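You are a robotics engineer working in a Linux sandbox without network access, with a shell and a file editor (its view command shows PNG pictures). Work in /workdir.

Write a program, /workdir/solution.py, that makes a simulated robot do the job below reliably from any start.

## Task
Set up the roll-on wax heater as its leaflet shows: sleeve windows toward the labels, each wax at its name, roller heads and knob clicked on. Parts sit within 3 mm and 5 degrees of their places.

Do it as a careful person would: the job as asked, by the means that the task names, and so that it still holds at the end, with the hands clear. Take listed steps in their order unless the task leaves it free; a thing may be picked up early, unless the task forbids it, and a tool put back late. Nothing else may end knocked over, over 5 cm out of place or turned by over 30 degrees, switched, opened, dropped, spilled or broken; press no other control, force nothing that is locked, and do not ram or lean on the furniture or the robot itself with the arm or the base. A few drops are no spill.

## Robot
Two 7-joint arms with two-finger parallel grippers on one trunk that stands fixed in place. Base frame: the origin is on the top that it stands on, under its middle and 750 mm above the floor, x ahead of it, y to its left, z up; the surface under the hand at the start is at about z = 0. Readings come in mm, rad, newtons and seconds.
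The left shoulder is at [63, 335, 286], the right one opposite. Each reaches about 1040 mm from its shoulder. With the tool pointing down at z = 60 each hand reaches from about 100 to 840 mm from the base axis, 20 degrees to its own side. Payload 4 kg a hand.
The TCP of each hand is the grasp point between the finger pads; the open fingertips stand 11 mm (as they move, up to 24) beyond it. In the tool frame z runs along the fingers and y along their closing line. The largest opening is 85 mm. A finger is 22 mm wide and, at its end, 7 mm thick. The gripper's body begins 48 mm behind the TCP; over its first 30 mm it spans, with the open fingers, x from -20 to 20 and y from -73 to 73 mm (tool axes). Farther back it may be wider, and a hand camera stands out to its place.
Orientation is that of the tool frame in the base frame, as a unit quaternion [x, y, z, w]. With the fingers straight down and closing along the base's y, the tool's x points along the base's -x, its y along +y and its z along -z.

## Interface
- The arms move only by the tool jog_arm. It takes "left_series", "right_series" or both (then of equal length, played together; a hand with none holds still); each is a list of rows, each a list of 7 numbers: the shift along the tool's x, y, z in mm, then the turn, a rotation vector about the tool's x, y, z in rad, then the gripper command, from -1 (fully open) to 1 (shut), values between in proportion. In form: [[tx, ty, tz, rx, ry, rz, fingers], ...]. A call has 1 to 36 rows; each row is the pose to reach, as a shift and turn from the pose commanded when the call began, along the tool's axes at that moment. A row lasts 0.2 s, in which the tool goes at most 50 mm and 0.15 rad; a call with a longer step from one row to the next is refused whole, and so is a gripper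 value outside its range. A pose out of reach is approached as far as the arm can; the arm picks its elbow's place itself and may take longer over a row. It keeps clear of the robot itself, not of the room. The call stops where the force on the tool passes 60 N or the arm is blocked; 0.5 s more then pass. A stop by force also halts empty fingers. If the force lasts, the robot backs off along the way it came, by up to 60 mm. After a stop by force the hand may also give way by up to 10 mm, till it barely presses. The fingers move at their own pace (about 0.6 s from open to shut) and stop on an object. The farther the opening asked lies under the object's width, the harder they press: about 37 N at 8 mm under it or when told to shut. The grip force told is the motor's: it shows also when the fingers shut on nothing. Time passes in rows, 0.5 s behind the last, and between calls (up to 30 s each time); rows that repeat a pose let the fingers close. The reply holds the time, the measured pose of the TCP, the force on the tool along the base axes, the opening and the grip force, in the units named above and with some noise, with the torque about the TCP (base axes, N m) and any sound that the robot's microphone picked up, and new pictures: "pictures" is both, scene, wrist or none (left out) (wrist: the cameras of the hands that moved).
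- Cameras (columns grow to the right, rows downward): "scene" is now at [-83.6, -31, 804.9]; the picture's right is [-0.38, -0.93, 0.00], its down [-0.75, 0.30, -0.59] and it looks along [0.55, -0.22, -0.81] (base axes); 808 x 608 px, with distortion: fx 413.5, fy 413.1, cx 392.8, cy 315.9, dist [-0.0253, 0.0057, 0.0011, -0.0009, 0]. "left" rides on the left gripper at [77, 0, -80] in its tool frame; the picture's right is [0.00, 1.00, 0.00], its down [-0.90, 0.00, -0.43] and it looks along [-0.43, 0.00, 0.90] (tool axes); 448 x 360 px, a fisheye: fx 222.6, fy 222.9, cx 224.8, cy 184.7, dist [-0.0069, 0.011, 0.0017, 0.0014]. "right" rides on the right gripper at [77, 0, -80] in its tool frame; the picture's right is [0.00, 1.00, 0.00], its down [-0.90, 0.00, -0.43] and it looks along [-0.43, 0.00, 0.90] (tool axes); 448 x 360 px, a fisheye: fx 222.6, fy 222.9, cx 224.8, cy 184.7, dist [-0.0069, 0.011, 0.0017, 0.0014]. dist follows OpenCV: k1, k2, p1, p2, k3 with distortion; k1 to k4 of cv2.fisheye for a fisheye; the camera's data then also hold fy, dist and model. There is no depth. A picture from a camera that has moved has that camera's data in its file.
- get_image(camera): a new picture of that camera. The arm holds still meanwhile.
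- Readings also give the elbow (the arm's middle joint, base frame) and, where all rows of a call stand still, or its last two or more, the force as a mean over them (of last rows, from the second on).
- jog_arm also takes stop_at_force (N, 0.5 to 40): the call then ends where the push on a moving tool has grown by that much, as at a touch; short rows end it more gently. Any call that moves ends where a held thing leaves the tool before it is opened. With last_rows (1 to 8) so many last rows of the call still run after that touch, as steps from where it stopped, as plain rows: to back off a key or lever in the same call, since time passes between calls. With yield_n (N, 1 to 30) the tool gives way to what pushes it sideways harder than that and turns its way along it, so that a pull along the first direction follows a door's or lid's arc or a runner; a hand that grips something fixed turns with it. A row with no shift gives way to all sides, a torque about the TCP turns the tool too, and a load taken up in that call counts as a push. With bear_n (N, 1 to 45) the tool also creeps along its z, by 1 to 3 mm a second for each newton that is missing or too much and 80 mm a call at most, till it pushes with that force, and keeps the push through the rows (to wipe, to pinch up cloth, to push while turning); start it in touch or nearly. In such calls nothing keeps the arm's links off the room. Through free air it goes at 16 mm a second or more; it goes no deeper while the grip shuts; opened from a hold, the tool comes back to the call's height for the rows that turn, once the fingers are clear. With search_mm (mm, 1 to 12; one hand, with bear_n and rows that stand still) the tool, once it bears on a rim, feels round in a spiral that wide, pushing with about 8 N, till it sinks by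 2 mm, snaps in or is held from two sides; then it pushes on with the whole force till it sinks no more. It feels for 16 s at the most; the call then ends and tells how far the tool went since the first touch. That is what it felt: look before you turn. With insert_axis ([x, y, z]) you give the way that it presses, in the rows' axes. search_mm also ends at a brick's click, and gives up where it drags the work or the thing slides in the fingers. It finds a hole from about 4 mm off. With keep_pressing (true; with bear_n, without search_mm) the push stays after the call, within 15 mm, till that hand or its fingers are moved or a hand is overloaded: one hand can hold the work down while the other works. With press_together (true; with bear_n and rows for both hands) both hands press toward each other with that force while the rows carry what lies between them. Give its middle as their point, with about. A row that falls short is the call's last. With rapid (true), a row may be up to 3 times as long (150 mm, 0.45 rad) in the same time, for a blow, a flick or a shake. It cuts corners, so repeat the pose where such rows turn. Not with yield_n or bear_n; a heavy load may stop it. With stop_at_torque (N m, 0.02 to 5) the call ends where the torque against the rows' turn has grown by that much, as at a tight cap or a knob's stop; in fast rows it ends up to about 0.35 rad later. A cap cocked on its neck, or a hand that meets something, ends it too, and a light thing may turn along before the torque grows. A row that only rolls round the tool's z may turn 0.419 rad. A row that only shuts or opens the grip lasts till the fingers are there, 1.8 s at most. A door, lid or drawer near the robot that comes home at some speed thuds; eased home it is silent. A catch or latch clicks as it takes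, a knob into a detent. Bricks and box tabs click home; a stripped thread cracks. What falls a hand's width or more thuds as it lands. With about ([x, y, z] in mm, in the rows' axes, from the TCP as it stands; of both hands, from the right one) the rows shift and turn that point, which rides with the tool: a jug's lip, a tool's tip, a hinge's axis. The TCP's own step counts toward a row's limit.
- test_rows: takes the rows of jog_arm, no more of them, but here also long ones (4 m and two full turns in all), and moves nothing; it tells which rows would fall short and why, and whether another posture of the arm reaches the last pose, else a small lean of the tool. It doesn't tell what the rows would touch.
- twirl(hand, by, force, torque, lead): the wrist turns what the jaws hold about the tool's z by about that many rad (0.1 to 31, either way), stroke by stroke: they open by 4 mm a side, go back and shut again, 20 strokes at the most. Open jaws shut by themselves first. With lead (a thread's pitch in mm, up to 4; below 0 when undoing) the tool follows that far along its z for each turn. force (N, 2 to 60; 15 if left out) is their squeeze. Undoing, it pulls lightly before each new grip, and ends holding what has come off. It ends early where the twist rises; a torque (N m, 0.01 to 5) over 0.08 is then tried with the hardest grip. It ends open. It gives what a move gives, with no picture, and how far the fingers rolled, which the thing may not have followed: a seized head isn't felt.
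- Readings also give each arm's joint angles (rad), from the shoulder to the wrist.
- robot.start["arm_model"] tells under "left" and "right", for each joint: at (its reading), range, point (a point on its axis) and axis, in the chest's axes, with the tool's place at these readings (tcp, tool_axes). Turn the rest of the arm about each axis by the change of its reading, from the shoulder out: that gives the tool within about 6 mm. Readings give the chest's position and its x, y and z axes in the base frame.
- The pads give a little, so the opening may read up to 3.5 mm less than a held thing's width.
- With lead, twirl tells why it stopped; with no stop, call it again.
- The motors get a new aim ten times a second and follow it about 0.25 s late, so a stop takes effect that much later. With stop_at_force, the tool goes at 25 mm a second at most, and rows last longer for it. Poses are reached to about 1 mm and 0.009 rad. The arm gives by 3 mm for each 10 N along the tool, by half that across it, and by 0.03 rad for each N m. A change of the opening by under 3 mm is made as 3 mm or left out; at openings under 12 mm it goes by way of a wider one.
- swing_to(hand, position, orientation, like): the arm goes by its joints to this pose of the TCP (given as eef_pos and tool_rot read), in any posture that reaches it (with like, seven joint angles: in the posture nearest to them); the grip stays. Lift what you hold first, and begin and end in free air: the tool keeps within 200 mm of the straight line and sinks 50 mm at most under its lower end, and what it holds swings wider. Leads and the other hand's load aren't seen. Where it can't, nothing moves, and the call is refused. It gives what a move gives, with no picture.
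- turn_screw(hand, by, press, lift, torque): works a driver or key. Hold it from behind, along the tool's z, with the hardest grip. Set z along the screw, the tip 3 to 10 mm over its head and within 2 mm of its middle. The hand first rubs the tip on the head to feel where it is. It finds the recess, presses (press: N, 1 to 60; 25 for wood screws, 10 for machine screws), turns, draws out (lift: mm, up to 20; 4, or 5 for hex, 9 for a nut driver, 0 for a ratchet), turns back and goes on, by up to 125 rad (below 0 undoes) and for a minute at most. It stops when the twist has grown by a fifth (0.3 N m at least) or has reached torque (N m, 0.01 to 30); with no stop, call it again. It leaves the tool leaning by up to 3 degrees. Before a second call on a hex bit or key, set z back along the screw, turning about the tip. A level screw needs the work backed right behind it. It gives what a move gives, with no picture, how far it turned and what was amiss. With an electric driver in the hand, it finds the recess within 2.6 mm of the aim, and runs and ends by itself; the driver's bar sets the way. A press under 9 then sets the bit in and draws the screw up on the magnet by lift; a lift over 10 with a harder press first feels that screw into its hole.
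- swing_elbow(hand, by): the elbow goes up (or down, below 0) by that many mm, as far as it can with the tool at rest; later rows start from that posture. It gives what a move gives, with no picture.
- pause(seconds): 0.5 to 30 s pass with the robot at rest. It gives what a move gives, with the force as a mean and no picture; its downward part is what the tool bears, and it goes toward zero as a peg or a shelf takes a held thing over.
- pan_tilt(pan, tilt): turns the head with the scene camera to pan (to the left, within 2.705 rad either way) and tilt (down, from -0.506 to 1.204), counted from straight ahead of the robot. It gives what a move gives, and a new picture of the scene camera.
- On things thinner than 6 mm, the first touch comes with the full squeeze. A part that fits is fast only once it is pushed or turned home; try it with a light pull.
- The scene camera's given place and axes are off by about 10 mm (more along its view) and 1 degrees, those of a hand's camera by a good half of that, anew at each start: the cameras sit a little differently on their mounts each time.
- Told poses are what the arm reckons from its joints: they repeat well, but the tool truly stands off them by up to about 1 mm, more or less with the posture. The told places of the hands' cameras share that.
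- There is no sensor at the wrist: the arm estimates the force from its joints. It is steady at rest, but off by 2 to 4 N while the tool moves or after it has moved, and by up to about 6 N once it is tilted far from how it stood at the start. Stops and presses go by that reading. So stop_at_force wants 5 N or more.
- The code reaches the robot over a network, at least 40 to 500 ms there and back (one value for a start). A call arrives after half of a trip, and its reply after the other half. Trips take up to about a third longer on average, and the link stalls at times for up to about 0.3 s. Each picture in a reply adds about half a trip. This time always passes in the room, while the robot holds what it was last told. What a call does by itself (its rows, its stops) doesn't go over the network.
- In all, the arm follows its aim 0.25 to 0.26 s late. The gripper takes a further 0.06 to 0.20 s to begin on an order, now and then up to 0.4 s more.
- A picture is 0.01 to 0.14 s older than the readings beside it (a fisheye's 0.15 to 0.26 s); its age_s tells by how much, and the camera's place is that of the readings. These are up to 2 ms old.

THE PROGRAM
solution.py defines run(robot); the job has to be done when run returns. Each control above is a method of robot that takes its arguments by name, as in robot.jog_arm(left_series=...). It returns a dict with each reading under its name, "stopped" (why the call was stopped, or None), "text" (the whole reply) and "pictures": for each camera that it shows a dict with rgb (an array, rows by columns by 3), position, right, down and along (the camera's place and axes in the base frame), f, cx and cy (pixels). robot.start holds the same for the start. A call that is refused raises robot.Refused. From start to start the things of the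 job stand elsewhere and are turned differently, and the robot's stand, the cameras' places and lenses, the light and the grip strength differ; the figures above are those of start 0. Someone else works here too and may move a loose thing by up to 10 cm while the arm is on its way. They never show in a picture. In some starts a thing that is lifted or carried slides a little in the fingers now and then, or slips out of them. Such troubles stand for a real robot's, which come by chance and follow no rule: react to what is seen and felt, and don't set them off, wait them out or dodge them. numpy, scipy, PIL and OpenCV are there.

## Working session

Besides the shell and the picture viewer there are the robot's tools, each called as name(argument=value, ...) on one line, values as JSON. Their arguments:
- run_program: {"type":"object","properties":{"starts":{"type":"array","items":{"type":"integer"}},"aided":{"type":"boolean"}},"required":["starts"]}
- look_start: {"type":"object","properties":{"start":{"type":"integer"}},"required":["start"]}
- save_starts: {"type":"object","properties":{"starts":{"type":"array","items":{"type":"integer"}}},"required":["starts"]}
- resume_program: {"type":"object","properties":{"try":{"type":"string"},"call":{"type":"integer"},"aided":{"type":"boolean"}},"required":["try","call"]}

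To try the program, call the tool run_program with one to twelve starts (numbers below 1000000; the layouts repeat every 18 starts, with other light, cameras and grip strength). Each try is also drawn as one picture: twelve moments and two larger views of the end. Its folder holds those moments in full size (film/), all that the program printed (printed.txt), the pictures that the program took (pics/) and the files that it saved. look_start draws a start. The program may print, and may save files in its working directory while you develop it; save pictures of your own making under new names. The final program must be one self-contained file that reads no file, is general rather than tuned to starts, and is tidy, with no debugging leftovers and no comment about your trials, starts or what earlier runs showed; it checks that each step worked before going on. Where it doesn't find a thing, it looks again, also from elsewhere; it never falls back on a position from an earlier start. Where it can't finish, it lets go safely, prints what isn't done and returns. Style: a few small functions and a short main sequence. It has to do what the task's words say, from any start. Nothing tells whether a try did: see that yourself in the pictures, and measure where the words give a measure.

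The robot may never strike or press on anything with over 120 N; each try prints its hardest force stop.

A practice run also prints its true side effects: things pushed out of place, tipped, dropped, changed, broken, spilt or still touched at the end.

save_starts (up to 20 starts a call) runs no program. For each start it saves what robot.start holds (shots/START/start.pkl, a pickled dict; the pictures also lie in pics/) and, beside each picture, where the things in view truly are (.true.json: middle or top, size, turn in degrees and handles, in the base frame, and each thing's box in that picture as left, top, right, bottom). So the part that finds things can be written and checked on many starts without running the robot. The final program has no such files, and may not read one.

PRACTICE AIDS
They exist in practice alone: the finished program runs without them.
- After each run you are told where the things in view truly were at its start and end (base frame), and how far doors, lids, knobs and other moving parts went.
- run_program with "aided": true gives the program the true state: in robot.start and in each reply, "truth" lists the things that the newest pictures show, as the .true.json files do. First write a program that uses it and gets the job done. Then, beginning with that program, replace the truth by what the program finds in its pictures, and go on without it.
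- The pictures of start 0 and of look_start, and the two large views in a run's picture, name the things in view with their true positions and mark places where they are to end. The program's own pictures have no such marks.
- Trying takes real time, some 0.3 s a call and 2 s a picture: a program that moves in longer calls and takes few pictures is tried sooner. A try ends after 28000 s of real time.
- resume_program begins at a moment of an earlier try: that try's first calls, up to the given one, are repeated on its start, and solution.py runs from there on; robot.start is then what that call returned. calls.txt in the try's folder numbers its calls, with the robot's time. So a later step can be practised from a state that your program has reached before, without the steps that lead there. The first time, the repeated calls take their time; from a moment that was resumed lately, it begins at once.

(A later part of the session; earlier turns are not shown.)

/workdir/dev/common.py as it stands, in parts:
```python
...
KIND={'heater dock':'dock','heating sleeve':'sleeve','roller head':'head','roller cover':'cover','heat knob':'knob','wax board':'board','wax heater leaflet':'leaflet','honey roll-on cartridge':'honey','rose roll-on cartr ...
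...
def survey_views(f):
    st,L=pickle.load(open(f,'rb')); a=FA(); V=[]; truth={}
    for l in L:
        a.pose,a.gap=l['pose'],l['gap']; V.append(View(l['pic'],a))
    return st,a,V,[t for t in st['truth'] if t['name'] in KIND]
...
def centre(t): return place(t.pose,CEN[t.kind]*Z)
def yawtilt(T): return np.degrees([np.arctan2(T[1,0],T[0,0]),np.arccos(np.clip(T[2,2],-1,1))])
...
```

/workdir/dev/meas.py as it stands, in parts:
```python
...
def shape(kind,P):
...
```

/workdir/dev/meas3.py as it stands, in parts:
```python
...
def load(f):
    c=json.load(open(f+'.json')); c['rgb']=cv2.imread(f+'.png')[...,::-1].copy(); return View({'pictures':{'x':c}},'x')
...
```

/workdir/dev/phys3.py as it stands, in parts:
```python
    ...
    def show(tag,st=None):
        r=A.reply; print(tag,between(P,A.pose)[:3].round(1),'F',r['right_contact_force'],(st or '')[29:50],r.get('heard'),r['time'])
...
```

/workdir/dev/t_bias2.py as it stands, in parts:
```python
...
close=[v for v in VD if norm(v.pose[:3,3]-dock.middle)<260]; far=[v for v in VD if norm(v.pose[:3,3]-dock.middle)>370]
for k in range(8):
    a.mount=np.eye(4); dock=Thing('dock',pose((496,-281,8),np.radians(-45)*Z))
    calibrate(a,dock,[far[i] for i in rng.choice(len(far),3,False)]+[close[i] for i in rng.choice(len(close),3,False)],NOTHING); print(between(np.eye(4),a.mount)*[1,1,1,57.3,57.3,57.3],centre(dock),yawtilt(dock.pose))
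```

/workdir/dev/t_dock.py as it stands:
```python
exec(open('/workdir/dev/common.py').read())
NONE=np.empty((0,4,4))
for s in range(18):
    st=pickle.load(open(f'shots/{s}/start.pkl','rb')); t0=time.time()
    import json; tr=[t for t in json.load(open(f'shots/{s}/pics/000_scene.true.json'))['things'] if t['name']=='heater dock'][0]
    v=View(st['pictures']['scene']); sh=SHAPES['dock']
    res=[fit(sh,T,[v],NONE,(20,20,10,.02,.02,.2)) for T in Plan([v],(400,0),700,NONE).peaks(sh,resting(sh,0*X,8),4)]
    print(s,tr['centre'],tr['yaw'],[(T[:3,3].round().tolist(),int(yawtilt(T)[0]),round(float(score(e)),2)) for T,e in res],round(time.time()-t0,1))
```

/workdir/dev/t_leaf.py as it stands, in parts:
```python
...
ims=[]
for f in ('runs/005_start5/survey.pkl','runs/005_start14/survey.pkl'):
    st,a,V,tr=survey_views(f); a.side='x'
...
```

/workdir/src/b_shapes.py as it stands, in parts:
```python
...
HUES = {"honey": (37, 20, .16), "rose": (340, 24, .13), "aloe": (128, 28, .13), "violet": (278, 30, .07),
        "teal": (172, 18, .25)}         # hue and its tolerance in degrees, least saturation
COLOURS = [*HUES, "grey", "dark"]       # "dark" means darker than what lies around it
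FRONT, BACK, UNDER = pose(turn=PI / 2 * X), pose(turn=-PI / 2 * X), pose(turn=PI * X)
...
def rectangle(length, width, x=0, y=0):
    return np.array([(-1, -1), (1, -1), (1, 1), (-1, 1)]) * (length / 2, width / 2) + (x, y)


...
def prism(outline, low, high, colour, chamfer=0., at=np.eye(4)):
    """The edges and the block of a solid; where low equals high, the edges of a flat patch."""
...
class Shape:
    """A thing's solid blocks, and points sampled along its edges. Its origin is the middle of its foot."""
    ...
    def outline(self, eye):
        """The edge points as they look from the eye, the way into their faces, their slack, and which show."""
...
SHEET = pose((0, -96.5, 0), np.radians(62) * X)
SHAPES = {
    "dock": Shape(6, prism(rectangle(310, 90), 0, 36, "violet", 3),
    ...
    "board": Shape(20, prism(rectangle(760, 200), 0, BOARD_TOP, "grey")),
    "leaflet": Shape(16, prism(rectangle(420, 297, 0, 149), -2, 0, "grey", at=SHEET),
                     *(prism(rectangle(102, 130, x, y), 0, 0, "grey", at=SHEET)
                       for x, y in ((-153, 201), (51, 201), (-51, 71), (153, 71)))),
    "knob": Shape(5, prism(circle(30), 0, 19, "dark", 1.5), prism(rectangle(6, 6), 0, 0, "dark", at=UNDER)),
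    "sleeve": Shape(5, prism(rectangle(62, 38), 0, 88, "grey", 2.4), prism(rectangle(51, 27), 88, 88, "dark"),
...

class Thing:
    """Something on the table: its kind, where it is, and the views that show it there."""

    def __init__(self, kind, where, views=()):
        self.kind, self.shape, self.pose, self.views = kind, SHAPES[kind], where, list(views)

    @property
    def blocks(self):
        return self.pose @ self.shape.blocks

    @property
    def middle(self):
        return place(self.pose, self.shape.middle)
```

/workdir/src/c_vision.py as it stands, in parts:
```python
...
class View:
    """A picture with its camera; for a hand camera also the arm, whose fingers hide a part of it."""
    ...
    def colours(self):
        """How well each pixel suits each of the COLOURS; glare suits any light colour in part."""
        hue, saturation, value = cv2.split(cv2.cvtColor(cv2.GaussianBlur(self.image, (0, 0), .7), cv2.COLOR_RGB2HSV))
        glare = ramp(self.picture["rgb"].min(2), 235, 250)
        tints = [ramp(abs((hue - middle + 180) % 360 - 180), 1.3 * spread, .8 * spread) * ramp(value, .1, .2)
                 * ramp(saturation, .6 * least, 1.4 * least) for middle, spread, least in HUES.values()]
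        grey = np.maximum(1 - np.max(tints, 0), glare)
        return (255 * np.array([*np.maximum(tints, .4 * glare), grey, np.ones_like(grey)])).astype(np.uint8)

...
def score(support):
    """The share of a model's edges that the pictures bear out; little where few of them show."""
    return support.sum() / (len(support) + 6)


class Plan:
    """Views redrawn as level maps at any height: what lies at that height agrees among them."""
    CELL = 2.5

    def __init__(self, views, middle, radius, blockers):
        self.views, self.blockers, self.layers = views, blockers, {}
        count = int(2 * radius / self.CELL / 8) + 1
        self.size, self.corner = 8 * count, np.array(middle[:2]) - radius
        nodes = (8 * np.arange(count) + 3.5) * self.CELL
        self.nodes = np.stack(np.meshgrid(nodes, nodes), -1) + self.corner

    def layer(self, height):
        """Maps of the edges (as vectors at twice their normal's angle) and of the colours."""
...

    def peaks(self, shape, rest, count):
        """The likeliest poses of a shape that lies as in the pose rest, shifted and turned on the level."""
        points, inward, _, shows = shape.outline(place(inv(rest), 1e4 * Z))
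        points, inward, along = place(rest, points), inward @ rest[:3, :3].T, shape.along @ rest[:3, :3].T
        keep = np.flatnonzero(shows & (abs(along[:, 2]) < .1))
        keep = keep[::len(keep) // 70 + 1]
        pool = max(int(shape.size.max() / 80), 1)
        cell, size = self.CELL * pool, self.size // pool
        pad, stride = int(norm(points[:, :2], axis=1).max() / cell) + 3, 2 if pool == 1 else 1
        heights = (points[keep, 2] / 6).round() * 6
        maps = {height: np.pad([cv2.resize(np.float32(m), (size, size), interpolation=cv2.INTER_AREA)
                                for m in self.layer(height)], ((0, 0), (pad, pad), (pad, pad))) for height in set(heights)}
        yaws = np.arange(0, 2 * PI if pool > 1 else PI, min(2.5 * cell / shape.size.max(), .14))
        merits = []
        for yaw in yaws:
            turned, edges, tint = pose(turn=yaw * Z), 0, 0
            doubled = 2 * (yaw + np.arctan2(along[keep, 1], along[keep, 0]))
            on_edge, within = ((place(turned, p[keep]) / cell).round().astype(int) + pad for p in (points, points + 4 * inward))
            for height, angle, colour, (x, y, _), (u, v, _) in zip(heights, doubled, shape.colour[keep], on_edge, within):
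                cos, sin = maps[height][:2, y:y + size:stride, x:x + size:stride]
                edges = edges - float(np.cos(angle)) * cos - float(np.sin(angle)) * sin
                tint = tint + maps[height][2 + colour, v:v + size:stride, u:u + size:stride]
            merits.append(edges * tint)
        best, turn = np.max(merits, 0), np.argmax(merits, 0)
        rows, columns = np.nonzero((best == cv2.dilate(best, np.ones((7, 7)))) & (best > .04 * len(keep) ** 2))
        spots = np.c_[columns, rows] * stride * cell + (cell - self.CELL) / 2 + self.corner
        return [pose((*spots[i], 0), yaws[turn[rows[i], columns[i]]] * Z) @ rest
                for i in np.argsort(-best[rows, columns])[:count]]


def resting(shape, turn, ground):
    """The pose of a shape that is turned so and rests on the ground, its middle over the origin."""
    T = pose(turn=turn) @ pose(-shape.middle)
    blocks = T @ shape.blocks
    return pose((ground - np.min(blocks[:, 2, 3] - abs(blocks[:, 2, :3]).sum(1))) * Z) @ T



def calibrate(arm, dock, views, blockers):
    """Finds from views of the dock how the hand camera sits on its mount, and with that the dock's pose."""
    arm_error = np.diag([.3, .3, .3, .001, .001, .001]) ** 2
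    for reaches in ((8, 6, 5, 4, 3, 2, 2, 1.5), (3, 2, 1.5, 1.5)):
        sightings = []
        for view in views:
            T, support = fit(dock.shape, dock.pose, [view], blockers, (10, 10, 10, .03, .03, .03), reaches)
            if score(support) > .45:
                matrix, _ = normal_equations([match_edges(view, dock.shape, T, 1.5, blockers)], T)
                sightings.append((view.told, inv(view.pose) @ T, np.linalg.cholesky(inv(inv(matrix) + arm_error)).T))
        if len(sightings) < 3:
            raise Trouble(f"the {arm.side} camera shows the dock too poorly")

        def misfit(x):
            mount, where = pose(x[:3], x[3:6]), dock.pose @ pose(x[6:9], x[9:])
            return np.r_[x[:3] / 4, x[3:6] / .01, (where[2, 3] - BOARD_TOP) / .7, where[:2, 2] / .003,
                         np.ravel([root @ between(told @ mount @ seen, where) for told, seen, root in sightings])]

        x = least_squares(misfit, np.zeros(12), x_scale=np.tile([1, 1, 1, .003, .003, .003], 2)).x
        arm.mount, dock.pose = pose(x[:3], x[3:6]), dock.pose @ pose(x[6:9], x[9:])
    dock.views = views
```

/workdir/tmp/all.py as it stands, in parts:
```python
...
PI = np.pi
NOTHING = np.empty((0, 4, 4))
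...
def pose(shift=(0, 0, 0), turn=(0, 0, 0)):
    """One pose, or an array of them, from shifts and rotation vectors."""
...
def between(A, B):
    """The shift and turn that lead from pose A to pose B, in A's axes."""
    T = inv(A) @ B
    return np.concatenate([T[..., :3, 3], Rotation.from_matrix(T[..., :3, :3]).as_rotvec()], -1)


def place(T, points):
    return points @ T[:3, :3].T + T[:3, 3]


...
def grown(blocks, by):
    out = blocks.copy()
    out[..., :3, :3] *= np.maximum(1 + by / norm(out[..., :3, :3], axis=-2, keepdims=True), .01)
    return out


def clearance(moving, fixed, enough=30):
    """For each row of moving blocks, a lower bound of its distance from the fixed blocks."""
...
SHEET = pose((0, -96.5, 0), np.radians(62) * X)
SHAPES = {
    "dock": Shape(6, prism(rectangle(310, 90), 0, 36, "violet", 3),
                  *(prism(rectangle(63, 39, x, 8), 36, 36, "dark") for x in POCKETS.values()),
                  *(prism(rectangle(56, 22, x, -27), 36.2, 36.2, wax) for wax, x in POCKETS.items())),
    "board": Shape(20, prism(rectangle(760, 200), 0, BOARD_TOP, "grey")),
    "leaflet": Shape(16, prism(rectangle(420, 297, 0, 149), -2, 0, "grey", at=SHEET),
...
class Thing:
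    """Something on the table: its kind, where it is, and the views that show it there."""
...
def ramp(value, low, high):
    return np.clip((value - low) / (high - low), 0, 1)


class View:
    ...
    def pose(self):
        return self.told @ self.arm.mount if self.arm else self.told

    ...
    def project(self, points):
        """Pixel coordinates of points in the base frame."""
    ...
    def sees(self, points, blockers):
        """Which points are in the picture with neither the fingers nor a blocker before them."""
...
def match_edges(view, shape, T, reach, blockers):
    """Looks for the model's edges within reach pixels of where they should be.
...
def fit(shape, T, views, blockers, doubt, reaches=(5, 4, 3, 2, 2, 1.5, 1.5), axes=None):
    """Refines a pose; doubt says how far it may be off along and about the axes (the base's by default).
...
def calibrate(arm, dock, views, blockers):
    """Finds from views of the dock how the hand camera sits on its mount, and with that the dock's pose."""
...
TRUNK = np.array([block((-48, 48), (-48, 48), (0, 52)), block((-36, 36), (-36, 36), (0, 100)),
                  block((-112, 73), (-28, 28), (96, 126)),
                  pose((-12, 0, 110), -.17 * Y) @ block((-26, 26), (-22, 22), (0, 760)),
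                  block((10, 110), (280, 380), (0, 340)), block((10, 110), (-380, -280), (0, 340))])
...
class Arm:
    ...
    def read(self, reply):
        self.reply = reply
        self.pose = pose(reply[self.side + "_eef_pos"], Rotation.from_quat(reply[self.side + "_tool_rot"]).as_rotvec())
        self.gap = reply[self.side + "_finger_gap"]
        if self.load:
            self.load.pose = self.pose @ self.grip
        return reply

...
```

View /workdir/tmp/a.png

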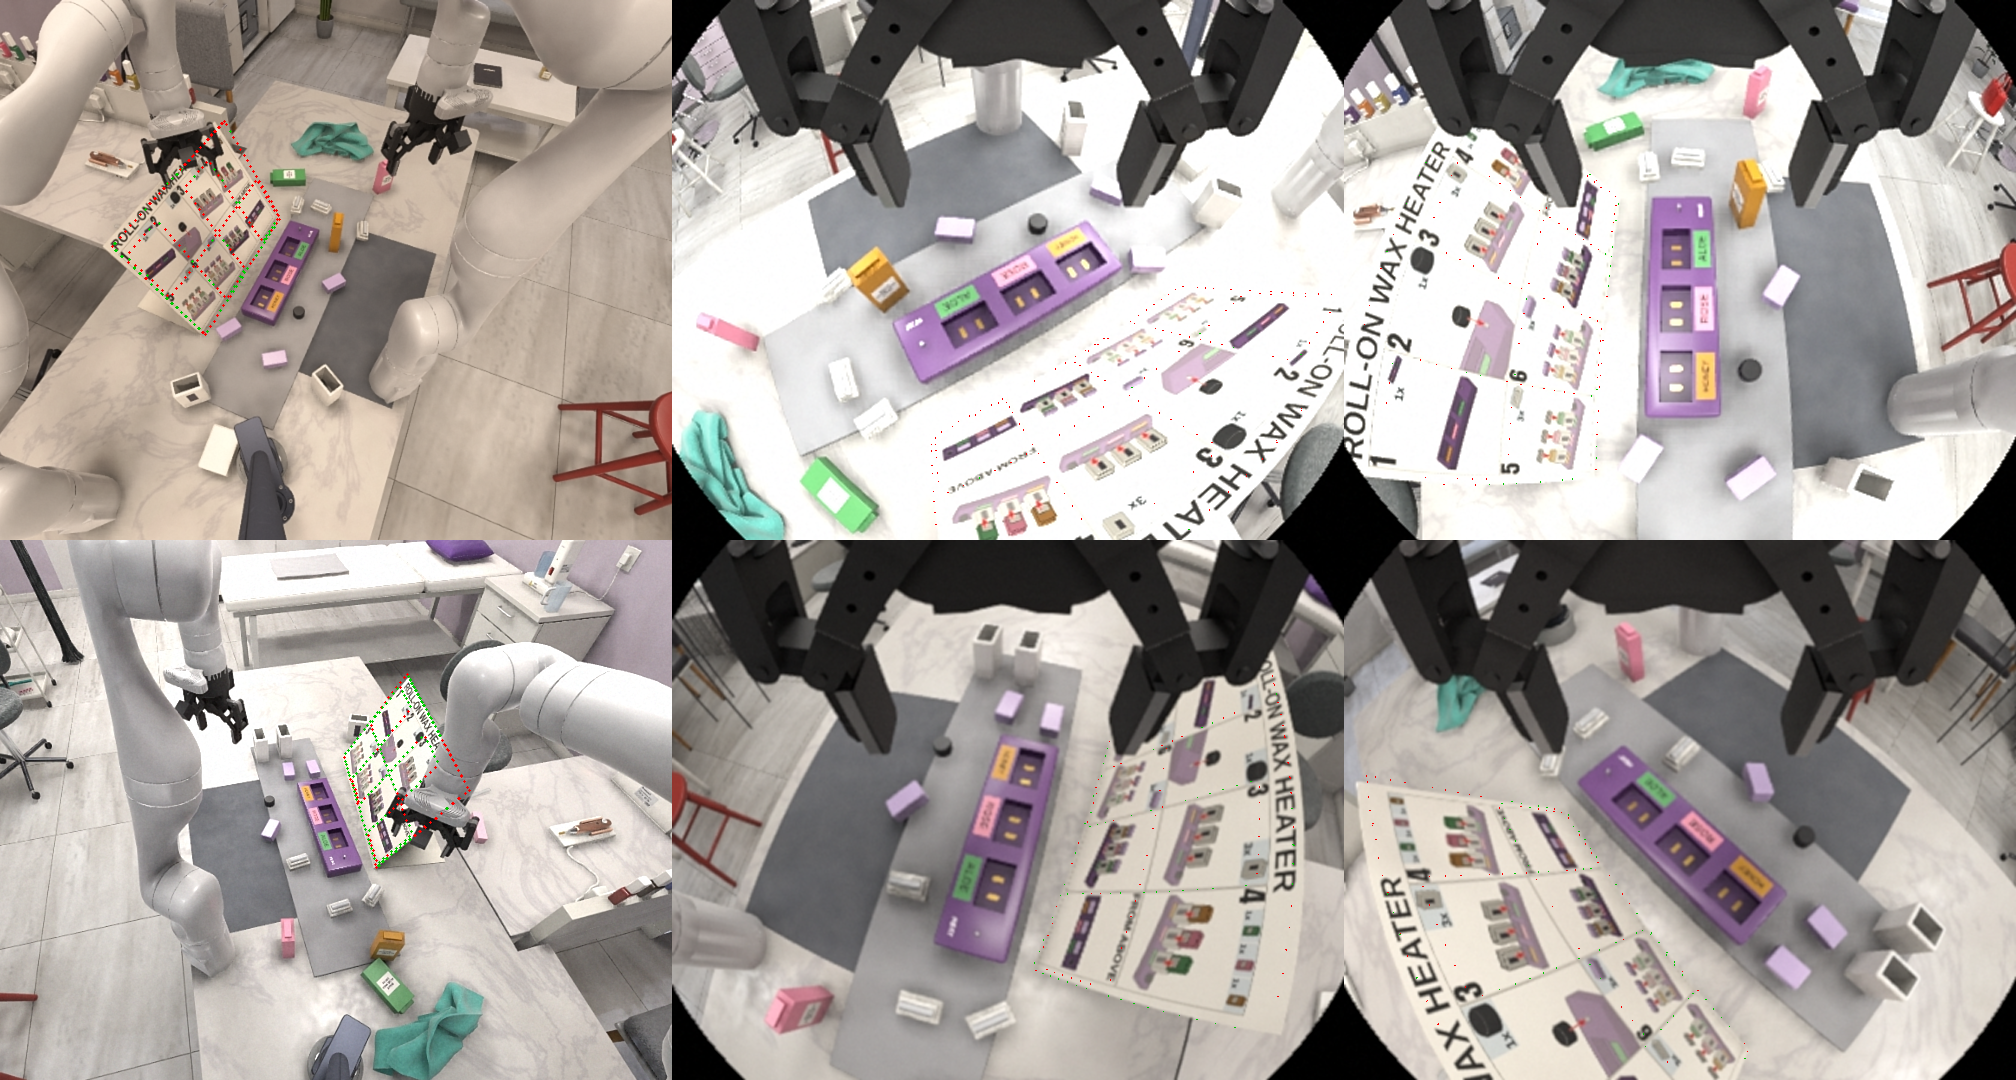

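```bash
cd /workdir && cat > dev/t_leaf2.py <<'EOF'
exec(open('/workdir/dev/common.py').read())
st,a,V,tr=survey_views('runs/005_start14/survey.pkl'); a.side='x'
d=[t for t in tr if t['name']=='heater dock'][0]
dock=Thing('dock',pose((*d['centre'][:2],8),np.radians(d['yaw'])*Z)); calibrate(a,dock,V[:3],NOTHING)
d=[t for t in tr if KIND[t['name']]=='leaflet'][0]
T=pose((*d['centre'][:2],0),np.radians(d['yaw'])*Z); T=fit(SHAPES['leaflet'],T,V,NOTHING,(20,20,2,.01,.01,.2))[0]@SHEET
u,v=np.meshgrid(np.arange(-210,210)+.5,np.arange(300,0,-1)-.5); P=place(T,np.dstack([u,v,0*u]).reshape(-1,3))
S=0;W=0
for w in V[:4]:
    m=w.sees(P,NOTHING).reshape(u.shape)[...,None]; S=S+m*cv2.remap(w.image,w.project(P).reshape(*u.shape,2).astype(np.float32),None,cv2.INTER_CUBIC); W=W+m
im=S/np.maximum(W,1); g=im.min(2); g=g/np.percentile(g,70)
ink=cv2.resize(np.float32(ramp(g,.8,.5)),(28,20),interpolation=cv2.INTER_AREA)
for r in ink: print(''.join('#' if x>.4 else '+' if x>.12 else '.' for x in r))
cv2.imwrite('tmp/a.png',cv2.resize(np.clip(im*200,0,255).astype(np.uint8)[...,::-1],None,fx=2,fy=2))
for s in range(18):
    st=pickle.load(open(f'shots/{s}/start.pkl','rb')); print(s,[round(float((p['rgb'].min(2)>245).mean()),2) for p in st['pictures'].values()],end='; ')
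EOF
python3 dev/t_leaf2.py
```

```text
.####.++#+##+++#++++#.......
.+####.++.+++++++.+++.......
.+#####++...###....#.#.+++#.
..####.+....+++...++.+......
..+###+.....................
....###...+....#++...+##++..
.#####....#+...##+#..+####..
.+#########+..+####+.+++++..
.....+++####+..+++##.++####.
.......#####................
.+.....+++++................
++....+#+...##.......++++++.
............................
........+......#++..........
..++.+..++#+...####..++++++.
.+++++..++++..#####+.######+
.+++++..++++..+#####+######.
.+++###.+####+....++........
............+...............
............................
0 [0.0, 0.0, 0.0]; 1 [0.0, 0.0, 0.0]; 2 [0.0, 0.0, 0.0]; 3 [0.0, 0.0, 0.0]; 4 [0.0, 0.0, 0.0]; 5 [0.0, 0.11, 0.0]; 6 [0.0, 0.0, 0.0]; 7 [0.0, 0.0, 0.0]; 8 [0.0, 0.0, 0.0]; 9 [0.0, 0.0, 0.0]; 10 [0.0, 0.0, 0.02]; 11 [0.0, 0.0, 0.0]; 12 [0.0, 0.0, 0.0]; 13 [0.0, 0.0, 0.0]; 14 [0.05, 0.0, 0.0]; 15 [0.0, 0.0, 0.0]; 16 [0.02, 0.0, 0.0]; 17 [0.0, 0.0, 0.0]; 
```

View /workdir/tmp/a.png

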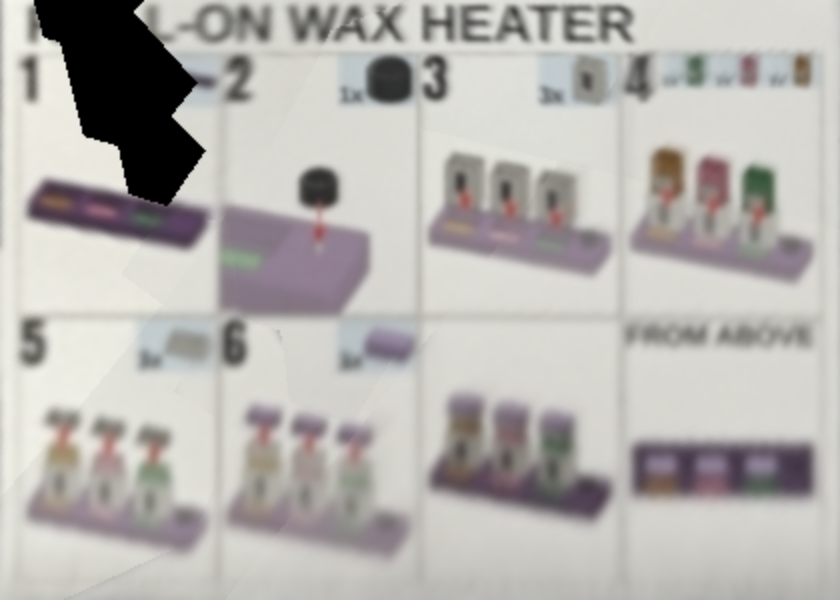

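```bash
cd /workdir && python3 - <<'EOF'
s=open('src/b_shapes.py').read()
s=s.replace('''COLOURS = [*HUES, "grey", "dark"]       # "dark" means darker than what lies around it''','''COLOURS = [*HUES, "grey", "ink", "dark"]                # "dark" means darker than what lies around it''')
a=s.index('SHEET = '); b=s.index('SHAPES = {')
s=s[:a]+'''SHEET = pose(turn=np.radians(62) * X)   # the leaflet's face; on it, the rows (from, to, height) of print and of paper
PRINTED = [(-195, -60, 288), (-40, 105, 288), (-190, -115, 194), (-95, -35, 168), (15, 85, 178), (115, 185, 175),
           (120, 170, 208), (-185, -115, 38), (-85, -15, 36), (15, 85, 62), (115, 190, 65)]
BLANK = [(-190, -110, 232), (-90, -10, 234), (10, 190, 238), (-190, -120, 158), (10, 90, 148), (110, 190, 148),
         (-170, -50, 112), (10, 190, 112), (-190, 0, 10), (10, 90, 24), (110, 190, 28)]
'''+s[b:]
a=s.index('    "leaflet": Shape'); b=s.index('    "knob": Shape')
s=s[:a]+'''    "leaflet": Shape(99, prism(rectangle(430, 310, 0, 150), -100, 4, "grey", at=SHEET),
                     prism(rectangle(430, 200, 0, 97), 0, 10, "grey")),
'''+s[b:]
open('src/b_shapes.py','w').write(s)

s=open('src/c_vision.py').read()
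s=s.replace('''        return (255 * np.array([*np.maximum(tints, .4 * glare), grey, np.ones_like(grey)])).astype(np.uint8)''',
'''        ink = ramp(value * (1 - saturation), .85, .45)
        return (255 * np.array([*np.maximum(tints, .4 * glare), grey, ink, np.ones_like(grey)])).astype(np.uint8)''')
a=s.index('    def peaks(self'); b=s.index('def resting(')
s=s[:a]+'''    def sums(self, points, channels, weights, pool):
        """For each shift on the level, the weighted sum of the layers' channels at the shifted points."""
        size, total = self.size // pool, 0
        stride = 2 if pool == 1 else 1
        for (x, y, z), channel, weight in zip(points, channels, weights):
            key = round(z / 6 / pool) * 6 * pool, channel, pool
            if key not in self.pooled:
                shrunk = cv2.resize(np.float32(self.layer(key[0])[channel]), (size, size), interpolation=cv2.INTER_AREA)
                self.pooled[key] = np.pad(shrunk, self.PAD)
            column, row = (round(v / self.CELL / pool) + self.PAD for v in (x, y))
            total = total + float(weight) * self.pooled[key][row:row + size:stride, column:column + size:stride]
        return total

    def summits(self, merits, yaws, least, count):
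        """The poses at the highest summits of maps of merit, one map for each yaw."""
        best, turn = np.max(merits, 0), np.argmax(merits, 0)
        rows, columns = np.nonzero((best == cv2.dilate(best, np.ones((7, 7)))) & (best > least))
        cell = self.CELL * (self.size // len(best))
        spots = np.c_[columns, rows] * cell + (cell > 2 * self.CELL) * (cell - self.CELL) / 2 + self.corner
        return [pose((*spots[i], 0), yaws[turn[rows[i], columns[i]]] * Z) for i in np.argsort(-best[rows, columns])[:count]]

    def peaks(self, shape, rest, count):
        """The likeliest poses of a shape that lies as in the pose rest, shifted and turned on the level."""
        points, inward, _, shows = shape.outline(place(inv(rest), 1e4 * Z))
        points, inward, along = place(rest, points), inward @ rest[:3, :3].T, shape.along @ rest[:3, :3].T
        keep = np.flatnonzero(shows & (abs(along[:, 2]) < .1))
        keep = keep[::len(keep) // 70 + 1]
        pool, ones = 1 if shape.size.max() < 200 else 4, np.ones(len(keep), int)
        yaws = np.arange(0, 2 * PI if pool > 1 else PI, min(6 * pool / shape.size.max(), .14))
        merits = []
        for yaw in yaws:
            on_edge, within = (place(pose(turn=yaw * Z), p[keep]) for p in (points, points + 4 * inward))
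            doubled = 2 * (yaw + np.arctan2(along[keep, 1], along[keep, 0]))
            edges = self.sums(on_edge, 0 * ones, -np.cos(doubled), pool) + self.sums(on_edge, ones, -np.sin(doubled), pool)
            merits.append(edges * self.sums(within, 2 + shape.colour[keep], ones, pool))
        return [T @ rest for T in self.summits(merits, yaws, .04 * len(keep) ** 2, count)]

    def leaflet(self):
        """The leaflet's pose, told by the pattern of its print; None where that does not show."""
        points = place(SHEET, np.array([(x, y, 0) for a, b, y in PRINTED + BLANK for x in np.linspace(a, b, 4)]))
        weights = np.repeat([1, -1], len(points) // 2) * 2 / len(points)
        yaws, ink = np.arange(0, 2 * PI, .04), [2 + COLOURS.index("ink")] * len(points)
        merits = [self.sums(place(pose(turn=yaw * Z), points), ink, weights, 4) for yaw in yaws]
        self.merits = merits
        return next(iter(self.summits(merits, yaws, .15, 1)), None)


'''+s[b:]
s=s.replace("    CELL = 2.5\n","    CELL, PAD = 2.5, 44\n").replace("self.views, self.blockers, self.layers = views, blockers, {}","self.views, self.blockers, self.layers, self.pooled = views, blockers, {}, {}")
open('src/c_vision.py','w').write(s)
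EOF
cat > dev/t_leaf3.py <<'EOF'
exec(open('/workdir/dev/common.py').read())
import json
def rep(p,d):
    t0=time.time(); T=p.leaflet(); t=pose((*d['centre'][:2],0),np.radians(d['yaw'])*Z)@pose((0,-96.5,0))
    b=np.max(p.merits,0); pk=np.sort(b[b==cv2.dilate(b,np.ones((9,9)))])[::-1][:3]
    print(None if T is None else between(t,T)[[0,1,5]],pk,round(time.time()-t0,1))
for f in ('runs/005_start5/survey.pkl','runs/005_start14/survey.pkl'):
    st,a,V,tr=survey_views(f); a.side='x'
    d=[t for t in tr if t['name']=='heater dock'][0]
    dock=Thing('dock',pose((*d['centre'][:2],8),np.radians(d['yaw'])*Z))
    calibrate(a,dock,V[:3],NOTHING)
    d=[t for t in tr if KIND[t['name']]=='leaflet'][0]
    rep(Plan(V,dock.middle,600,dock.blocks),d); rep(Plan(V[:3],dock.middle,600,dock.blocks),d)
for s in range(18):
    st=pickle.load(open(f'shots/{s}/start.pkl','rb')); tr=json.load(open(f'shots/{s}/pics/000_scene.true.json'))['things']
    rep(Plan([View(st['pictures']['scene'])],tr[0]['centre'],600,NOTHING),[t for t in tr if 'leaflet' in t['name']][0])
EOF
python3 dev/t_leaf3.py; python3 dev/t_dock.py | cut -c1-150 | head -4
```

```text
[-6.47  3.64 -0.04] [0.24 0.2  0.17] 3.4
[-6.47  3.64 -0.04] [0.21 0.16 0.16] 0.8
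[ 0.63  0.45 -0.  ] [0.42 0.21 0.2 ] 3.0
[ 0.63  0.45 -0.  ] [0.41 0.2  0.2 ] 0.9
[-5.68 16.84 -0.04] [0.21 0.16 0.16] 0.7
[-5.7   5.72  0.01] [0.26 0.22 0.18] 0.7
[ 9.9  -4.26  0.02] [0.23 0.19 0.18] 0.7
[-454.43 -212.74   -1.57] [0.18 0.17 0.16] 0.6
[18.41 16.62  0.  ] [0.24 0.2  0.16] 0.7
[ 1.49 11.31  0.04] [0.24 0.17 0.17] 0.8
[ -7.96 -21.81  -0.01] [0.24 0.21 0.2 ] 0.6
[-0.39 -1.3   0.01] [0.23 0.22 0.18] 0.7
[-5.28 -3.48  0.  ] [0.22 0.21 0.19] 0.7
[12.63  4.05 -0.01] [0.19 0.17 0.16] 0.7
[ 289.71 -277.05    1.33] [0.19 0.17 0.15] 0.7
[13.44 -2.14 -0.02] [0.22 0.18 0.17] 0.7
[ -8.69 -10.39  -0.01] [0.24 0.19 0.18] 0.6
[-17.62 -13.11  -0.01] [0.2  0.17 0.17] 0.7
[ 541.62 -168.98   -0.84] [0.18 0.18 0.17] 0.6
[21.21  5.64  0.02] [0.2  0.16 0.15] 0.6
[41.72  0.69  0.02] [0.18 0.17 0.15] 0.6
[-462.53 -242.18   -1.37] [0.17 0.16 0.16] 0.7
0 [496.0, -281.0, 32.0] -45.0 [([495.0, -267.0, 8.0], -45, 0.78), ([435.0, -207.0, 8.0], -45, 0.43), ([555.0, -328.0, 8.0], -45, 0.42), ([296.0, -165.
1 [428.0, -215.0, 32.0] -46.0 [([429.0, -211.0, -2.0], -46, 0.76), ([364.0, -151.0, 4.0], -43, 0.34), ([484.0, -271.0, 1.0], -46, 0.44), ([286.0, -98.
2 [426.0, -211.0, 32.0] -45.0 [([427.0, -216.0, 1.0], -44, 0.8), ([365.0, -156.0, 4.0], -44, 0.45), ([486.0, -276.0, 3.0], -44, 0.43), ([304.0, -97.0,
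3 [505.0, -297.0, 32.0] -46.0 [([504.0, -303.0, 6.0], -46, 0.75), ([438.0, -242.0, 12.0], -43, 0.35), ([562.0, -364.0, 7.0], -46, 0.41), ([287.0, -229
```

```bash
cd /workdir && python3 - <<'EOF'
s=open('src/c_vision.py').read()
s=s.replace('''        ink = ramp(value * (1 - saturation), .85, .45)
''','''        pale = value * (1 - saturation)
        ink = ramp(pale / (cv2.morphologyEx(pale, cv2.MORPH_CLOSE, np.ones((31, 31))) + .01), .88, .6)
''').replace("np.repeat([1, -1], len(points) // 2)","np.repeat([1, -WB], len(points) // 2)")
open('src/c_vision.py','w').write(s)
EOF
for w in 1 1.5 2; do sed "s/^import json/import json; WB=$w/" dev/t_leaf3.py > tmp/t.py; python3 tmp/t.py > tmp/o$w.txt; done; paste tmp/o1.txt tmp/o1.5.txt tmp/o2.txt | sed 's/  */ /g'
```

```text
[ 7.67 3.88 -0. ] [0.44 0.2 0.19] 3.5	[ 7.67 3.88 -0. ] [0.44 0.15 0.14] 3.4	[ 7.67 3.88 -0. ] [0.43 0.13 0.13] 3.1
[-6.47 3.64 -0.04] [0.4 0.21 0.21] 0.9	[-6.47 3.64 -0.04] [0.39 0.18 0.18] 1.0	[ 7.67 3.88 -0. ] [0.38 0.15 0.15] 0.9
[ 0.63 0.45 -0. ] [0.57 0.21 0.21] 3.6	[ 0.63 0.45 -0. ] [0.55 0.18 0.16] 3.7	[ 0.63 0.45 -0. ] [0.53 0.15 0.14] 3.5
[-7.25 6.61 -0. ] [0.56 0.26 0.24] 0.9	[-7.25 6.61 -0. ] [0.55 0.21 0.19] 0.8	[-7.25 6.61 -0. ] [0.54 0.18 0.17] 0.9
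[-5.68 16.84 -0. ] [0.33 0.2 0.19] 0.7	[-5.68 16.84 -0. ] [0.32 0.16 0.14] 0.6	[-5.68 16.84 -0. ] [0.31 0.15 0.13] 0.7
[-5.7 5.72 0.01] [0.35 0.24 0.2 ] 0.6	[-5.7 5.72 0.01] [0.34 0.18 0.16] 0.7	[-5.7 5.72 0.01] [0.33 0.15 0.13] 0.7
[ 9.9 -4.26 0.02] [0.33 0.23 0.2 ] 0.6	[ 9.9 -4.26 0.02] [0.33 0.19 0.16] 0.7	[ 9.9 -4.26 0.02] [0.33 0.14 0.12] 0.7
[ 5.74 -2.4 -0.01] [0.27 0.2 0.19] 0.6	[ 5.74 -2.4 -0.01] [0.27 0.15 0.14] 0.7	[ 5.74 -2.4 -0.01] [0.27 0.11 0.1 ] 0.7
[18.41 16.62 0. ] [0.35 0.18 0.18] 0.7	[18.41 16.62 0. ] [0.35 0.15 0.13] 0.7	[18.41 16.62 0. ] [0.34 0.13 0.11] 0.7
[ 1.49 11.31 0.04] [0.32 0.19 0.19] 0.7	[ 1.49 11.31 0.04] [0.31 0.16 0.16] 0.6	[ 1.49 11.31 -0. ] [0.3 0.14 0.13] 0.7
[ -7.96 -21.81 -0.01] [0.33 0.19 0.18] 0.7	[ -7.96 -21.81 -0.01] [0.32 0.14 0.13] 0.6	[ -7.96 -21.81 -0.01] [0.31 0.14 0.11] 0.7
[-0.39 -1.3 0.01] [0.38 0.22 0.21] 0.7	[-0.39 -1.3 0.01] [0.38 0.18 0.16] 0.6	[-0.39 -1.3 0.01] [0.38 0.14 0.14] 0.7
[-5.28 -3.48 0. ] [0.32 0.22 0.19] 0.6	[-12.47 -10.43 0. ] [0.3 0.18 0.14] 0.7	[-12.47 -10.43 0. ] [0.3 0.14 0.12] 0.7
[19.33 11.48 -0.01] [0.27 0.19 0.18] 0.7	[19.33 11.48 -0.01] [0.25 0.16 0.14] 0.7	[19.33 11.48 -0.01] [0.24 0.14 0.11] 0.6
[ 95.75 -88.95 0.05] [0.23 0.2 0.16] 0.6	[ 95.75 -88.95 0.05] [0.17 0.17 0.14] 0.6	None [0.13 0.13 0.13] 0.6
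[13.44 -2.14 -0.02] [0.32 0.19 0.18] 0.7	[13.44 -2.14 -0.02] [0.31 0.14 0.13] 0.6	[13.44 -2.14 -0.02] [0.3 0.12 0.11] 0.7
[-1.37 -3.57 -0.01] [0.34 0.21 0.17] 0.6	[-1.37 -3.57 -0.01] [0.33 0.14 0.13] 0.7	[-1.37 -3.57 -0.01] [0.33 0.12 0.11] 0.7
[-17.62 -13.11 -0.01] [0.27 0.2 0.18] 0.7	[-17.62 -13.11 -0.01] [0.26 0.14 0.12] 0.7	[-17.62 -13.11 -0.01] [0.25 0.11 0.09] 0.7
[ 142.68 -111.1 0.12] [0.22 0.22 0.21] 0.6	[ 8.72 -6.44 -0. ] [0.19 0.18 0.17] 0.7	[ 8.72 -6.44 -0. ] [0.16 0.14 0.13] 0.6
[14.14 12.71 0.02] [0.31 0.19 0.17] 0.7	[14.14 12.71 0.02] [0.31 0.15 0.14] 0.6	[14.14 12.71 0.02] [0.31 0.12 0.11] 0.6
[41.72 0.69 0.02] [0.31 0.18 0.18] 0.7	[41.72 0.69 0.02] [0.31 0.13 0.12] 0.7	[41.72 0.69 0.02] [0.3 0.11 0.1 ] 0.6
[-1.37 -3.57 0.03] [0.25 0.2 0.18] 0.8	[-1.37 -3.57 0.03] [0.24 0.15 0.14] 0.6	[ -8.69 -10.39 0.03] [0.23 0.12 0.11] 0.7
```

```bash
cd /workdir && python3 - <<'EOF'
s=open('src/c_vision.py').read()
s=s.replace("-WB]","-2]").replace("        self.merits = merits\n","").replace("self.summits(merits, yaws, .15, 1)","self.summits(merits, yaws, .24, 1)").replace("np.arange(0, 2 * PI, .04)","np.arange(0, 2 * PI, .03)")
s+='''

def best_views(views, thing, blockers, count=4):
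    """The nearest views that show most of a thing."""
    points = place(thing.pose, thing.shape.points[::9])
    showing = [view for view in views if view.sees(points, blockers).mean() > .6]
    return sorted(showing, key=lambda view: norm(view.pose[:3, 3] - thing.middle))[:count]


def settle(thing, views, blockers, doubt=(8, 8, 6, .2, .2, .2)):
    """Fits a part to the views, every way round; keeps the way that they bear out best, and by how much."""
    shape = thing.shape
    T, support = fit(shape, thing.pose, views, blockers, doubt)
    ways = []
    for turn in WAYS_ROUND.get(thing.kind, (0 * X, PI * X)):
        flipped = T @ pose(shape.middle, turn) @ pose(-shape.middle)
        ways.append(fit(shape, flipped, views, blockers, doubt, (4, 3, 2, 1.5, 1.5)))
    merits = np.array([np.sum(support - .4) for _, support in ways])
    thing.pose, support = ways[merits.argmax()]
    thing.views, thing.score, thing.lead = views, score(support), np.diff(np.sort(merits))[-1]
    return thing


def locate(plan, kinds, turns, ground):
    """Parts of these kinds that the plan's views show lying turned so, the surest first."""
    found = []
    for kind, turn in product(set(kinds), turns):
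        shape = SHAPES[kind]
        for T in plan.peaks(shape, resting(shape, turn, ground), 2 * kinds.count(kind) + 1):
            thing = Thing(kind, T)
            views = best_views(plan.views, thing, plan.blockers)
            if len(views) > 1:
                found.append(settle(thing, views, plan.blockers))
    return sorted(found, key=lambda thing: -thing.score)
'''
open('src/c_vision.py','w').write(s)
s=open('src/b_shapes.py').read()
s=s.replace('''}


class Thing''','''}
WAYS_ROUND = {"sleeve": (0 * X, PI * X, PI * Y, PI * Z)}


class Thing''').replace("rectangle(430, 310, 0, 150), -100, 4","rectangle(436, 312, 0, 150), -100, 8").replace("rectangle(430, 200, 0, 97)","rectangle(436, 210, 0, 97)")
open('src/b_shapes.py','w').write(s)
EOF
cat >> dev/common.py <<'EOF'
def judge(t,tr):
    c=centre(t); best=min((x for x in tr if KIND.get(x['name']) not in (None,'dock','board','leaflet')),key=lambda x:norm(np.array(x['centre'])-c))
    d=c-best['centre']; ok=KIND[best['name']]==t.kind and norm(d)<9
    yt=yawtilt(t.pose)
    return ok,'%-6s %.2f lead %4.0f %s %s'%(t.kind,t.score,t.lead,'OK ' if ok else 'BAD(%s)'%KIND[best['name']] if norm(d)<60 else 'ghost',(d.round(1) if norm(d)<60 else c.round()))+' yaw %.0f/%s tilt %.0f/%s'%(yt[0],best.get('yaw'),yt[1],best.get('tilt'))
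EOF
cat > dev/t_loc.py <<'EOF'
exec(open('/workdir/dev/common.py').read())
for f in ('runs/005_start5/survey.pkl','runs/005_start14/survey.pkl'):
    st,a,V,tr=survey_views(f); a.side='x'
    tr={(t['name'],tuple(t['centre'])):t for l in pickle.load(open(f,'rb'))[1] for t in l['truth'] if t['name'] in KIND}.values()
    d=[t for t in tr if t['name']=='heater dock'][0]
    dock=Thing('dock',pose((*d['centre'][:2],8),np.radians(d['yaw'])*Z))
    calibrate(a,dock,V,NOTHING)
    lf=Thing('leaflet',Plan(V[:3],dock.middle,600,dock.blocks).leaflet())
    bl=np.concatenate([dock.blocks,lf.blocks,TRUNK]); t0=time.time()
    plan=Plan(V,dock.middle,620,bl)
    F=locate(plan,['knob','honey','rose','aloe']+3*['sleeve','head','cover'],[0*X,PI/2*X,PI/2*Y],4); print(len(F),time.time()-t0)
    keep=[]
    for t in F:
        if t.score<.25: break
        free=clearance(grown(t.blocks[None,:1],-4),np.concatenate([bl]+[k.blocks for k in keep]))[0]>0
        ok,txt=judge(t,tr)
        if free: keep.append(t)
        if free or (not ok and t.score>.5): print('  ' if free else '     (dup)',txt)
EOF
python3 dev/t_loc.py
```

```text
68 20.786943912506104
   aloe   0.76 lead   43 OK  [ 0.4 -0.1 -0.6] yaw 160/-20.0 tilt 89/90
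   knob   0.73 lead    5 OK  [-0.8  0.6 -2.5] yaw 68/-124.0 tilt 3/0
   honey  0.71 lead   18 OK  [-1.1  0.  -2.3] yaw 149/148.0 tilt 0/0
   rose   0.63 lead    6 OK  [-1.5 -1.4 -0.2] yaw 97/-83.0 tilt 1/0
   sleeve 0.62 lead   21 OK  [-0.5  0.5  0.8] yaw 14/14.0 tilt 1/0
   sleeve 0.57 lead   20 OK  [-0.1 -0.3  0.2] yaw -92/-92.0 tilt 1/0
   head   0.56 lead   21 OK  [-0.4  0.1 -3.8] yaw 38/-142.0 tilt 5/0
   head   0.53 lead   59 BAD(cover) [-1.4  0.  -4. ] yaw 99/98.0 tilt 179/0
   head   0.51 lead    7 OK  [-1.6 -2.3  0.1] yaw 145/144.0 tilt 17/0
   head   0.50 lead   14 OK  [-2.  -0.6 -2.4] yaw 152/152.0 tilt 14/14
   cover  0.49 lead   52 OK  [0.4 0.1 0.8] yaw 103/-77.0 tilt 2/0
   cover  0.38 lead   51 OK  [-1.8  0.5  1.7] yaw 78/-101.0 tilt 4/0
   sleeve 0.37 lead   19 ghost [1014. -301.   28.] yaw -148/-20.0 tilt 88/90
   sleeve 0.35 lead   21 ghost [ 108. -650.   15.] yaw 47/98.0 tilt 85/0
   sleeve 0.34 lead   12 ghost [445. 295.  49.] yaw -47/-92.0 tilt 173/0
   sleeve 0.34 lead    0 ghost [ 799. -625.   23.] yaw 25/-83.0 tilt 77/0
   head   0.33 lead   11 ghost [ 859. -525.   30.] yaw -15/-20.0 tilt 83/90
   head   0.33 lead   15 ghost [ 794. -561.   23.] yaw 41/-83.0 tilt 107/0
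   head   0.30 lead   17 BAD(cover) [26.6 -6.6 10.7] yaw 78/-101.0 tilt 27/0
   head   0.29 lead    4 ghost [1037. -133.   28.] yaw 7/-20.0 tilt 99/90
   head   0.28 lead    6 ghost [ 830. -604.   30.] yaw -86/-83.0 tilt 91/0
81 21.323525428771973
   rose   0.74 lead   31 OK  [-0.2 -1.1 -2.9] yaw 35/-146.0 tilt 0/0
   cover  0.73 lead   53 OK  [ 1.   0.2 -2.1] yaw 45/-135.0 tilt 1/0
   cover  0.72 lead   48 OK  [ 1.   0.9 -3.8] yaw 6/6.0 tilt 10/13
   sleeve 0.72 lead    5 OK  [ 1.1  1.  -1.2] yaw -135/-135.0 tilt 1/0
   honey  0.72 lead   15 OK  [ 0.2 -1.1  0.8] yaw 115/-65.0 tilt 0/0
   sleeve 0.71 lead   20 OK  [ 0.6  0.1 -1. ] yaw -70/-69.0 tilt 1/0
   aloe   0.70 lead   31 OK  [ 0.4 -1.   0.3] yaw 161/-19.0 tilt 94/95
   sleeve 0.69 lead   25 OK  [ 1.1  0.6 -0.6] yaw -135/-135.0 tilt 1/0
   knob   0.68 lead    6 OK  [ 0.8  1.1 -4.7] yaw 57/149.0 tilt 6/0
   cover  0.67 lead   50 OK  [ 0.4  0.7 -2.1] yaw 39/39.0 tilt 1/0
   head   0.63 lead   75 OK  [ 0.2 -0.8 -1.2] yaw -4/176.0 tilt 2/0
   head   0.62 lead   45 OK  [ 1.6  1.2 -1. ] yaw 141/-39.0 tilt 15/0
   head   0.62 lead   58 OK  [ 2.1  1.1 -1.4] yaw 140/-40.0 tilt 17/0
     (dup) head   0.52 lead   22 BAD(cover) [ 1.4  0.6 -6.6] yaw 7/6.0 tilt 170/13
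   sleeve 0.52 lead    2 BAD(sleeve) [-25.1  26.6  -2.3] yaw 45/-135.0 tilt 180/0
     (dup) head   0.52 lead   11 BAD(cover) [ 1.   0.7 -5.3] yaw 45/-135.0 tilt 179/0
   sleeve 0.40 lead    5 ghost [ 481. -281.   36.] yaw -4/-65.0 tilt 80/0
   sleeve 0.33 lead    9 ghost [ 231. -181.   36.] yaw 88/-19.0 tilt 89/95
   sleeve 0.32 lead    6 ghost [ 103. -148.   38.] yaw -11/-19.0 tilt 86/95
   head   0.30 lead   35 BAD(aloe) [-20.3  38.3   0.9] yaw 71/-19.0 tilt 98/95
   head   0.29 lead   14 ghost [ 128. -100.   32.] yaw 161/-19.0 tilt 87/95
   head   0.28 lead   30 ghost [ 519. -137.    5.] yaw 45/176.0 tilt 128/0
   sleeve 0.27 lead   12 ghost [1047.  254.   30.] yaw -36/-69.0 tilt 112/0
```

```bash
cd /workdir && python3 - <<'EOF'
s=open('dev/t_bias2.py').read()
s=s[:s.index('for k in range(8)')]+'''
a.mount=np.eye(4); dock=Thing('dock',pose((496,-281,8),np.radians(-45)*Z))
calibrate(a,dock,far,NOTHING); print('far',between(np.eye(4),a.mount)*[1,1,1,57.3,57.3,57.3],centre(dock),yawtilt(dock.pose))
for f in ('runs/005_start5/survey.pkl','runs/005_start14/survey.pkl'):
  for k in (.98,.99,1,1.01,1.02):
    st,a,V,tr=survey_views(f); a.side='x'
    if k==1: print({x:y for x,y in V[0].picture.items() if x in('f','fy','cx','cy','dist')})
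    for v in V: v.picture['f']*=k; v.picture['fy']*=k
    d=[t for t in tr if t['name']=='heater dock'][0]
    dock=Thing('dock',pose((*d['centre'][:2],8),np.radians(d['yaw'])*Z))
    calibrate(a,dock,V,NOTHING); calibrate(a,dock,V,NOTHING)
    M=[match_edges(v,dock.shape,dock.pose,2,NOTHING) for v in V]; o,w,e=(np.concatenate([m[i] for m in M]) for i in (3,4,5))
    print(k,between(np.eye(4),a.mount)*[1,1,1,57.3,57.3,57.3],centre(dock),round(score(e),3),np.sqrt((o*o*w).sum()/w.sum()).round(3))
'''
exec(s)
EOF
```

```text
['r0', 'dock', 'dock', 'dock', 'dock', 'dock', 'dock', 'dock', 'dock', 'dock', 'dock', 'dock', 'dock', 'head', 'head', 'head', 'head', 'head', 'honey', 'honey', 'honey', 'aloe', 'aloe', 'aloe', 'knob', 'knob', 'cover', 'cover', 'sleeve', 'sleeve', 'sleeve', 'sleeve', 'fingers', 'fingers', 'fingers', 'fingers', 'fingers']
23 [437, 276, 187, 244, 225, 218, 187, 181, 233, 257, 201, 181, 255, 334, 314, 152, 148, 210, 381, 381, 380, 380, 380]
[ 2.31 -0.74  5.58 -0.62 -0.34  0.18] [ 496.44 -281.91   32.31] [-45.05   0.1 ]
far [ 3.34  0.9   4.53 -0.38 -0.06 -0.1 ] [ 494.33 -281.88   31.62] [-44.61   0.05]Traceback (most recent call last):
  File "<stdin>", line 16, in <module>
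  File "<string>", line 43, in <module>
  File "/workdir/tmp/all.py", line 442, in calibrate
    sightings.append((view.told, inv(view.pose) @ T, np.linalg.cholesky(inv(inv(matrix) + arm_error)).T))
                                                     ~~~~~~~~~~~~~~~~~~^^^^^^^^^^^^^^^^^^^^^^^^^^^^^^
    r = gufunc(a, signature=signature)
    raise LinAlgError("Matrix is not positive definite")
numpy.linalg.LinAlgError: Matrix is not positive definite
```

```bash
cd /workdir && sed -i 's/if score(support) > .45:/if score(support) > .45 and support.sum() > 50:/; s/inv(inv(matrix) + arm_error)/inv(inv(matrix + .001 * np.eye(6)) + arm_error)/' src/c_vision.py && cat > tmp/t.py <<'EOF'
exec(open('/workdir/dev/common.py').read())
for f in ('runs/005_start5/survey.pkl','runs/005_start14/survey.pkl'):
  for k in (.98,.99,1,1.01,1.02):
    st,a,V,tr=survey_views(f); a.side='x'
    if k==1: print({x:y for x,y in V[0].picture.items() if x in('f','fy','cx','cy','dist')})
    for v in V: v.picture['f']*=k; v.picture['fy']*=k
    d=[t for t in tr if t['name']=='heater dock'][0]
    dock=Thing('dock',pose((*d['centre'][:2],8),np.radians(d['yaw'])*Z))
    calibrate(a,dock,V,NOTHING); calibrate(a,dock,V,NOTHING)
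    M=[match_edges(v,dock.shape,dock.pose,2,NOTHING) for v in V]; o,w,e=(np.concatenate([m[i] for m in M]) for i in (3,4,5))
    print(k,between(np.eye(4),a.mount)*[1,1,1,57.3,57.3,57.3],centre(dock),round(score(e),3),np.sqrt((o*o*w).sum()/w.sum()).round(3))
EOF
python3 tmp/t.py
```

```text
0.98 [ 2.3   0.82 -2.41 -0.62  0.28  0.27] [ 424.84 -210.54   31.31] 0.706 0.384
0.99 [ 2.91  1.15 -6.84 -0.56  0.2   0.27] [ 424.87 -210.55   31.12] 0.714 0.372
{'f': 222.6, 'cx': 224.8, 'cy': 184.7, 'fy': 222.9, 'dist': array([-0.01,  0.01,  0.  ,  0.  ])}
1 [  3.51   1.75 -11.13  -0.47   0.11   0.27] [ 424.92 -210.56   30.91] 0.713 0.377
1.01 [  4.31   2.12 -15.43  -0.41   0.     0.26] [ 424.94 -210.58   30.7 ] 0.714 0.383
1.02 [  5.1    2.49 -19.8   -0.35  -0.1    0.24] [ 424.99 -210.6    30.51] 0.712 0.391
0.98 [-2.74  3.29 -1.57  0.05 -0.16 -0.18] [496.69 281.35  30.7 ] 0.677 0.43
0.99 [-1.23  4.08 -6.02  0.17 -0.37 -0.2 ] [496.7  281.35  30.42] 0.683 0.42
{'f': 222.6, 'cx': 224.8, 'cy': 184.7, 'fy': 222.9, 'dist': array([-0.01,  0.01,  0.  ,  0.  ])}
1 [  0.28   5.01 -10.42   0.3   -0.57  -0.21] [496.69 281.35  30.16] 0.686 0.416
1.01 [  1.78   5.86 -14.87   0.43  -0.76  -0.22] [496.71 281.37  29.9 ] 0.685 0.416
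1.02 [  3.32   6.76 -19.27   0.55  -0.96  -0.23] [496.72 281.37  29.64] 0.681 0.422
```

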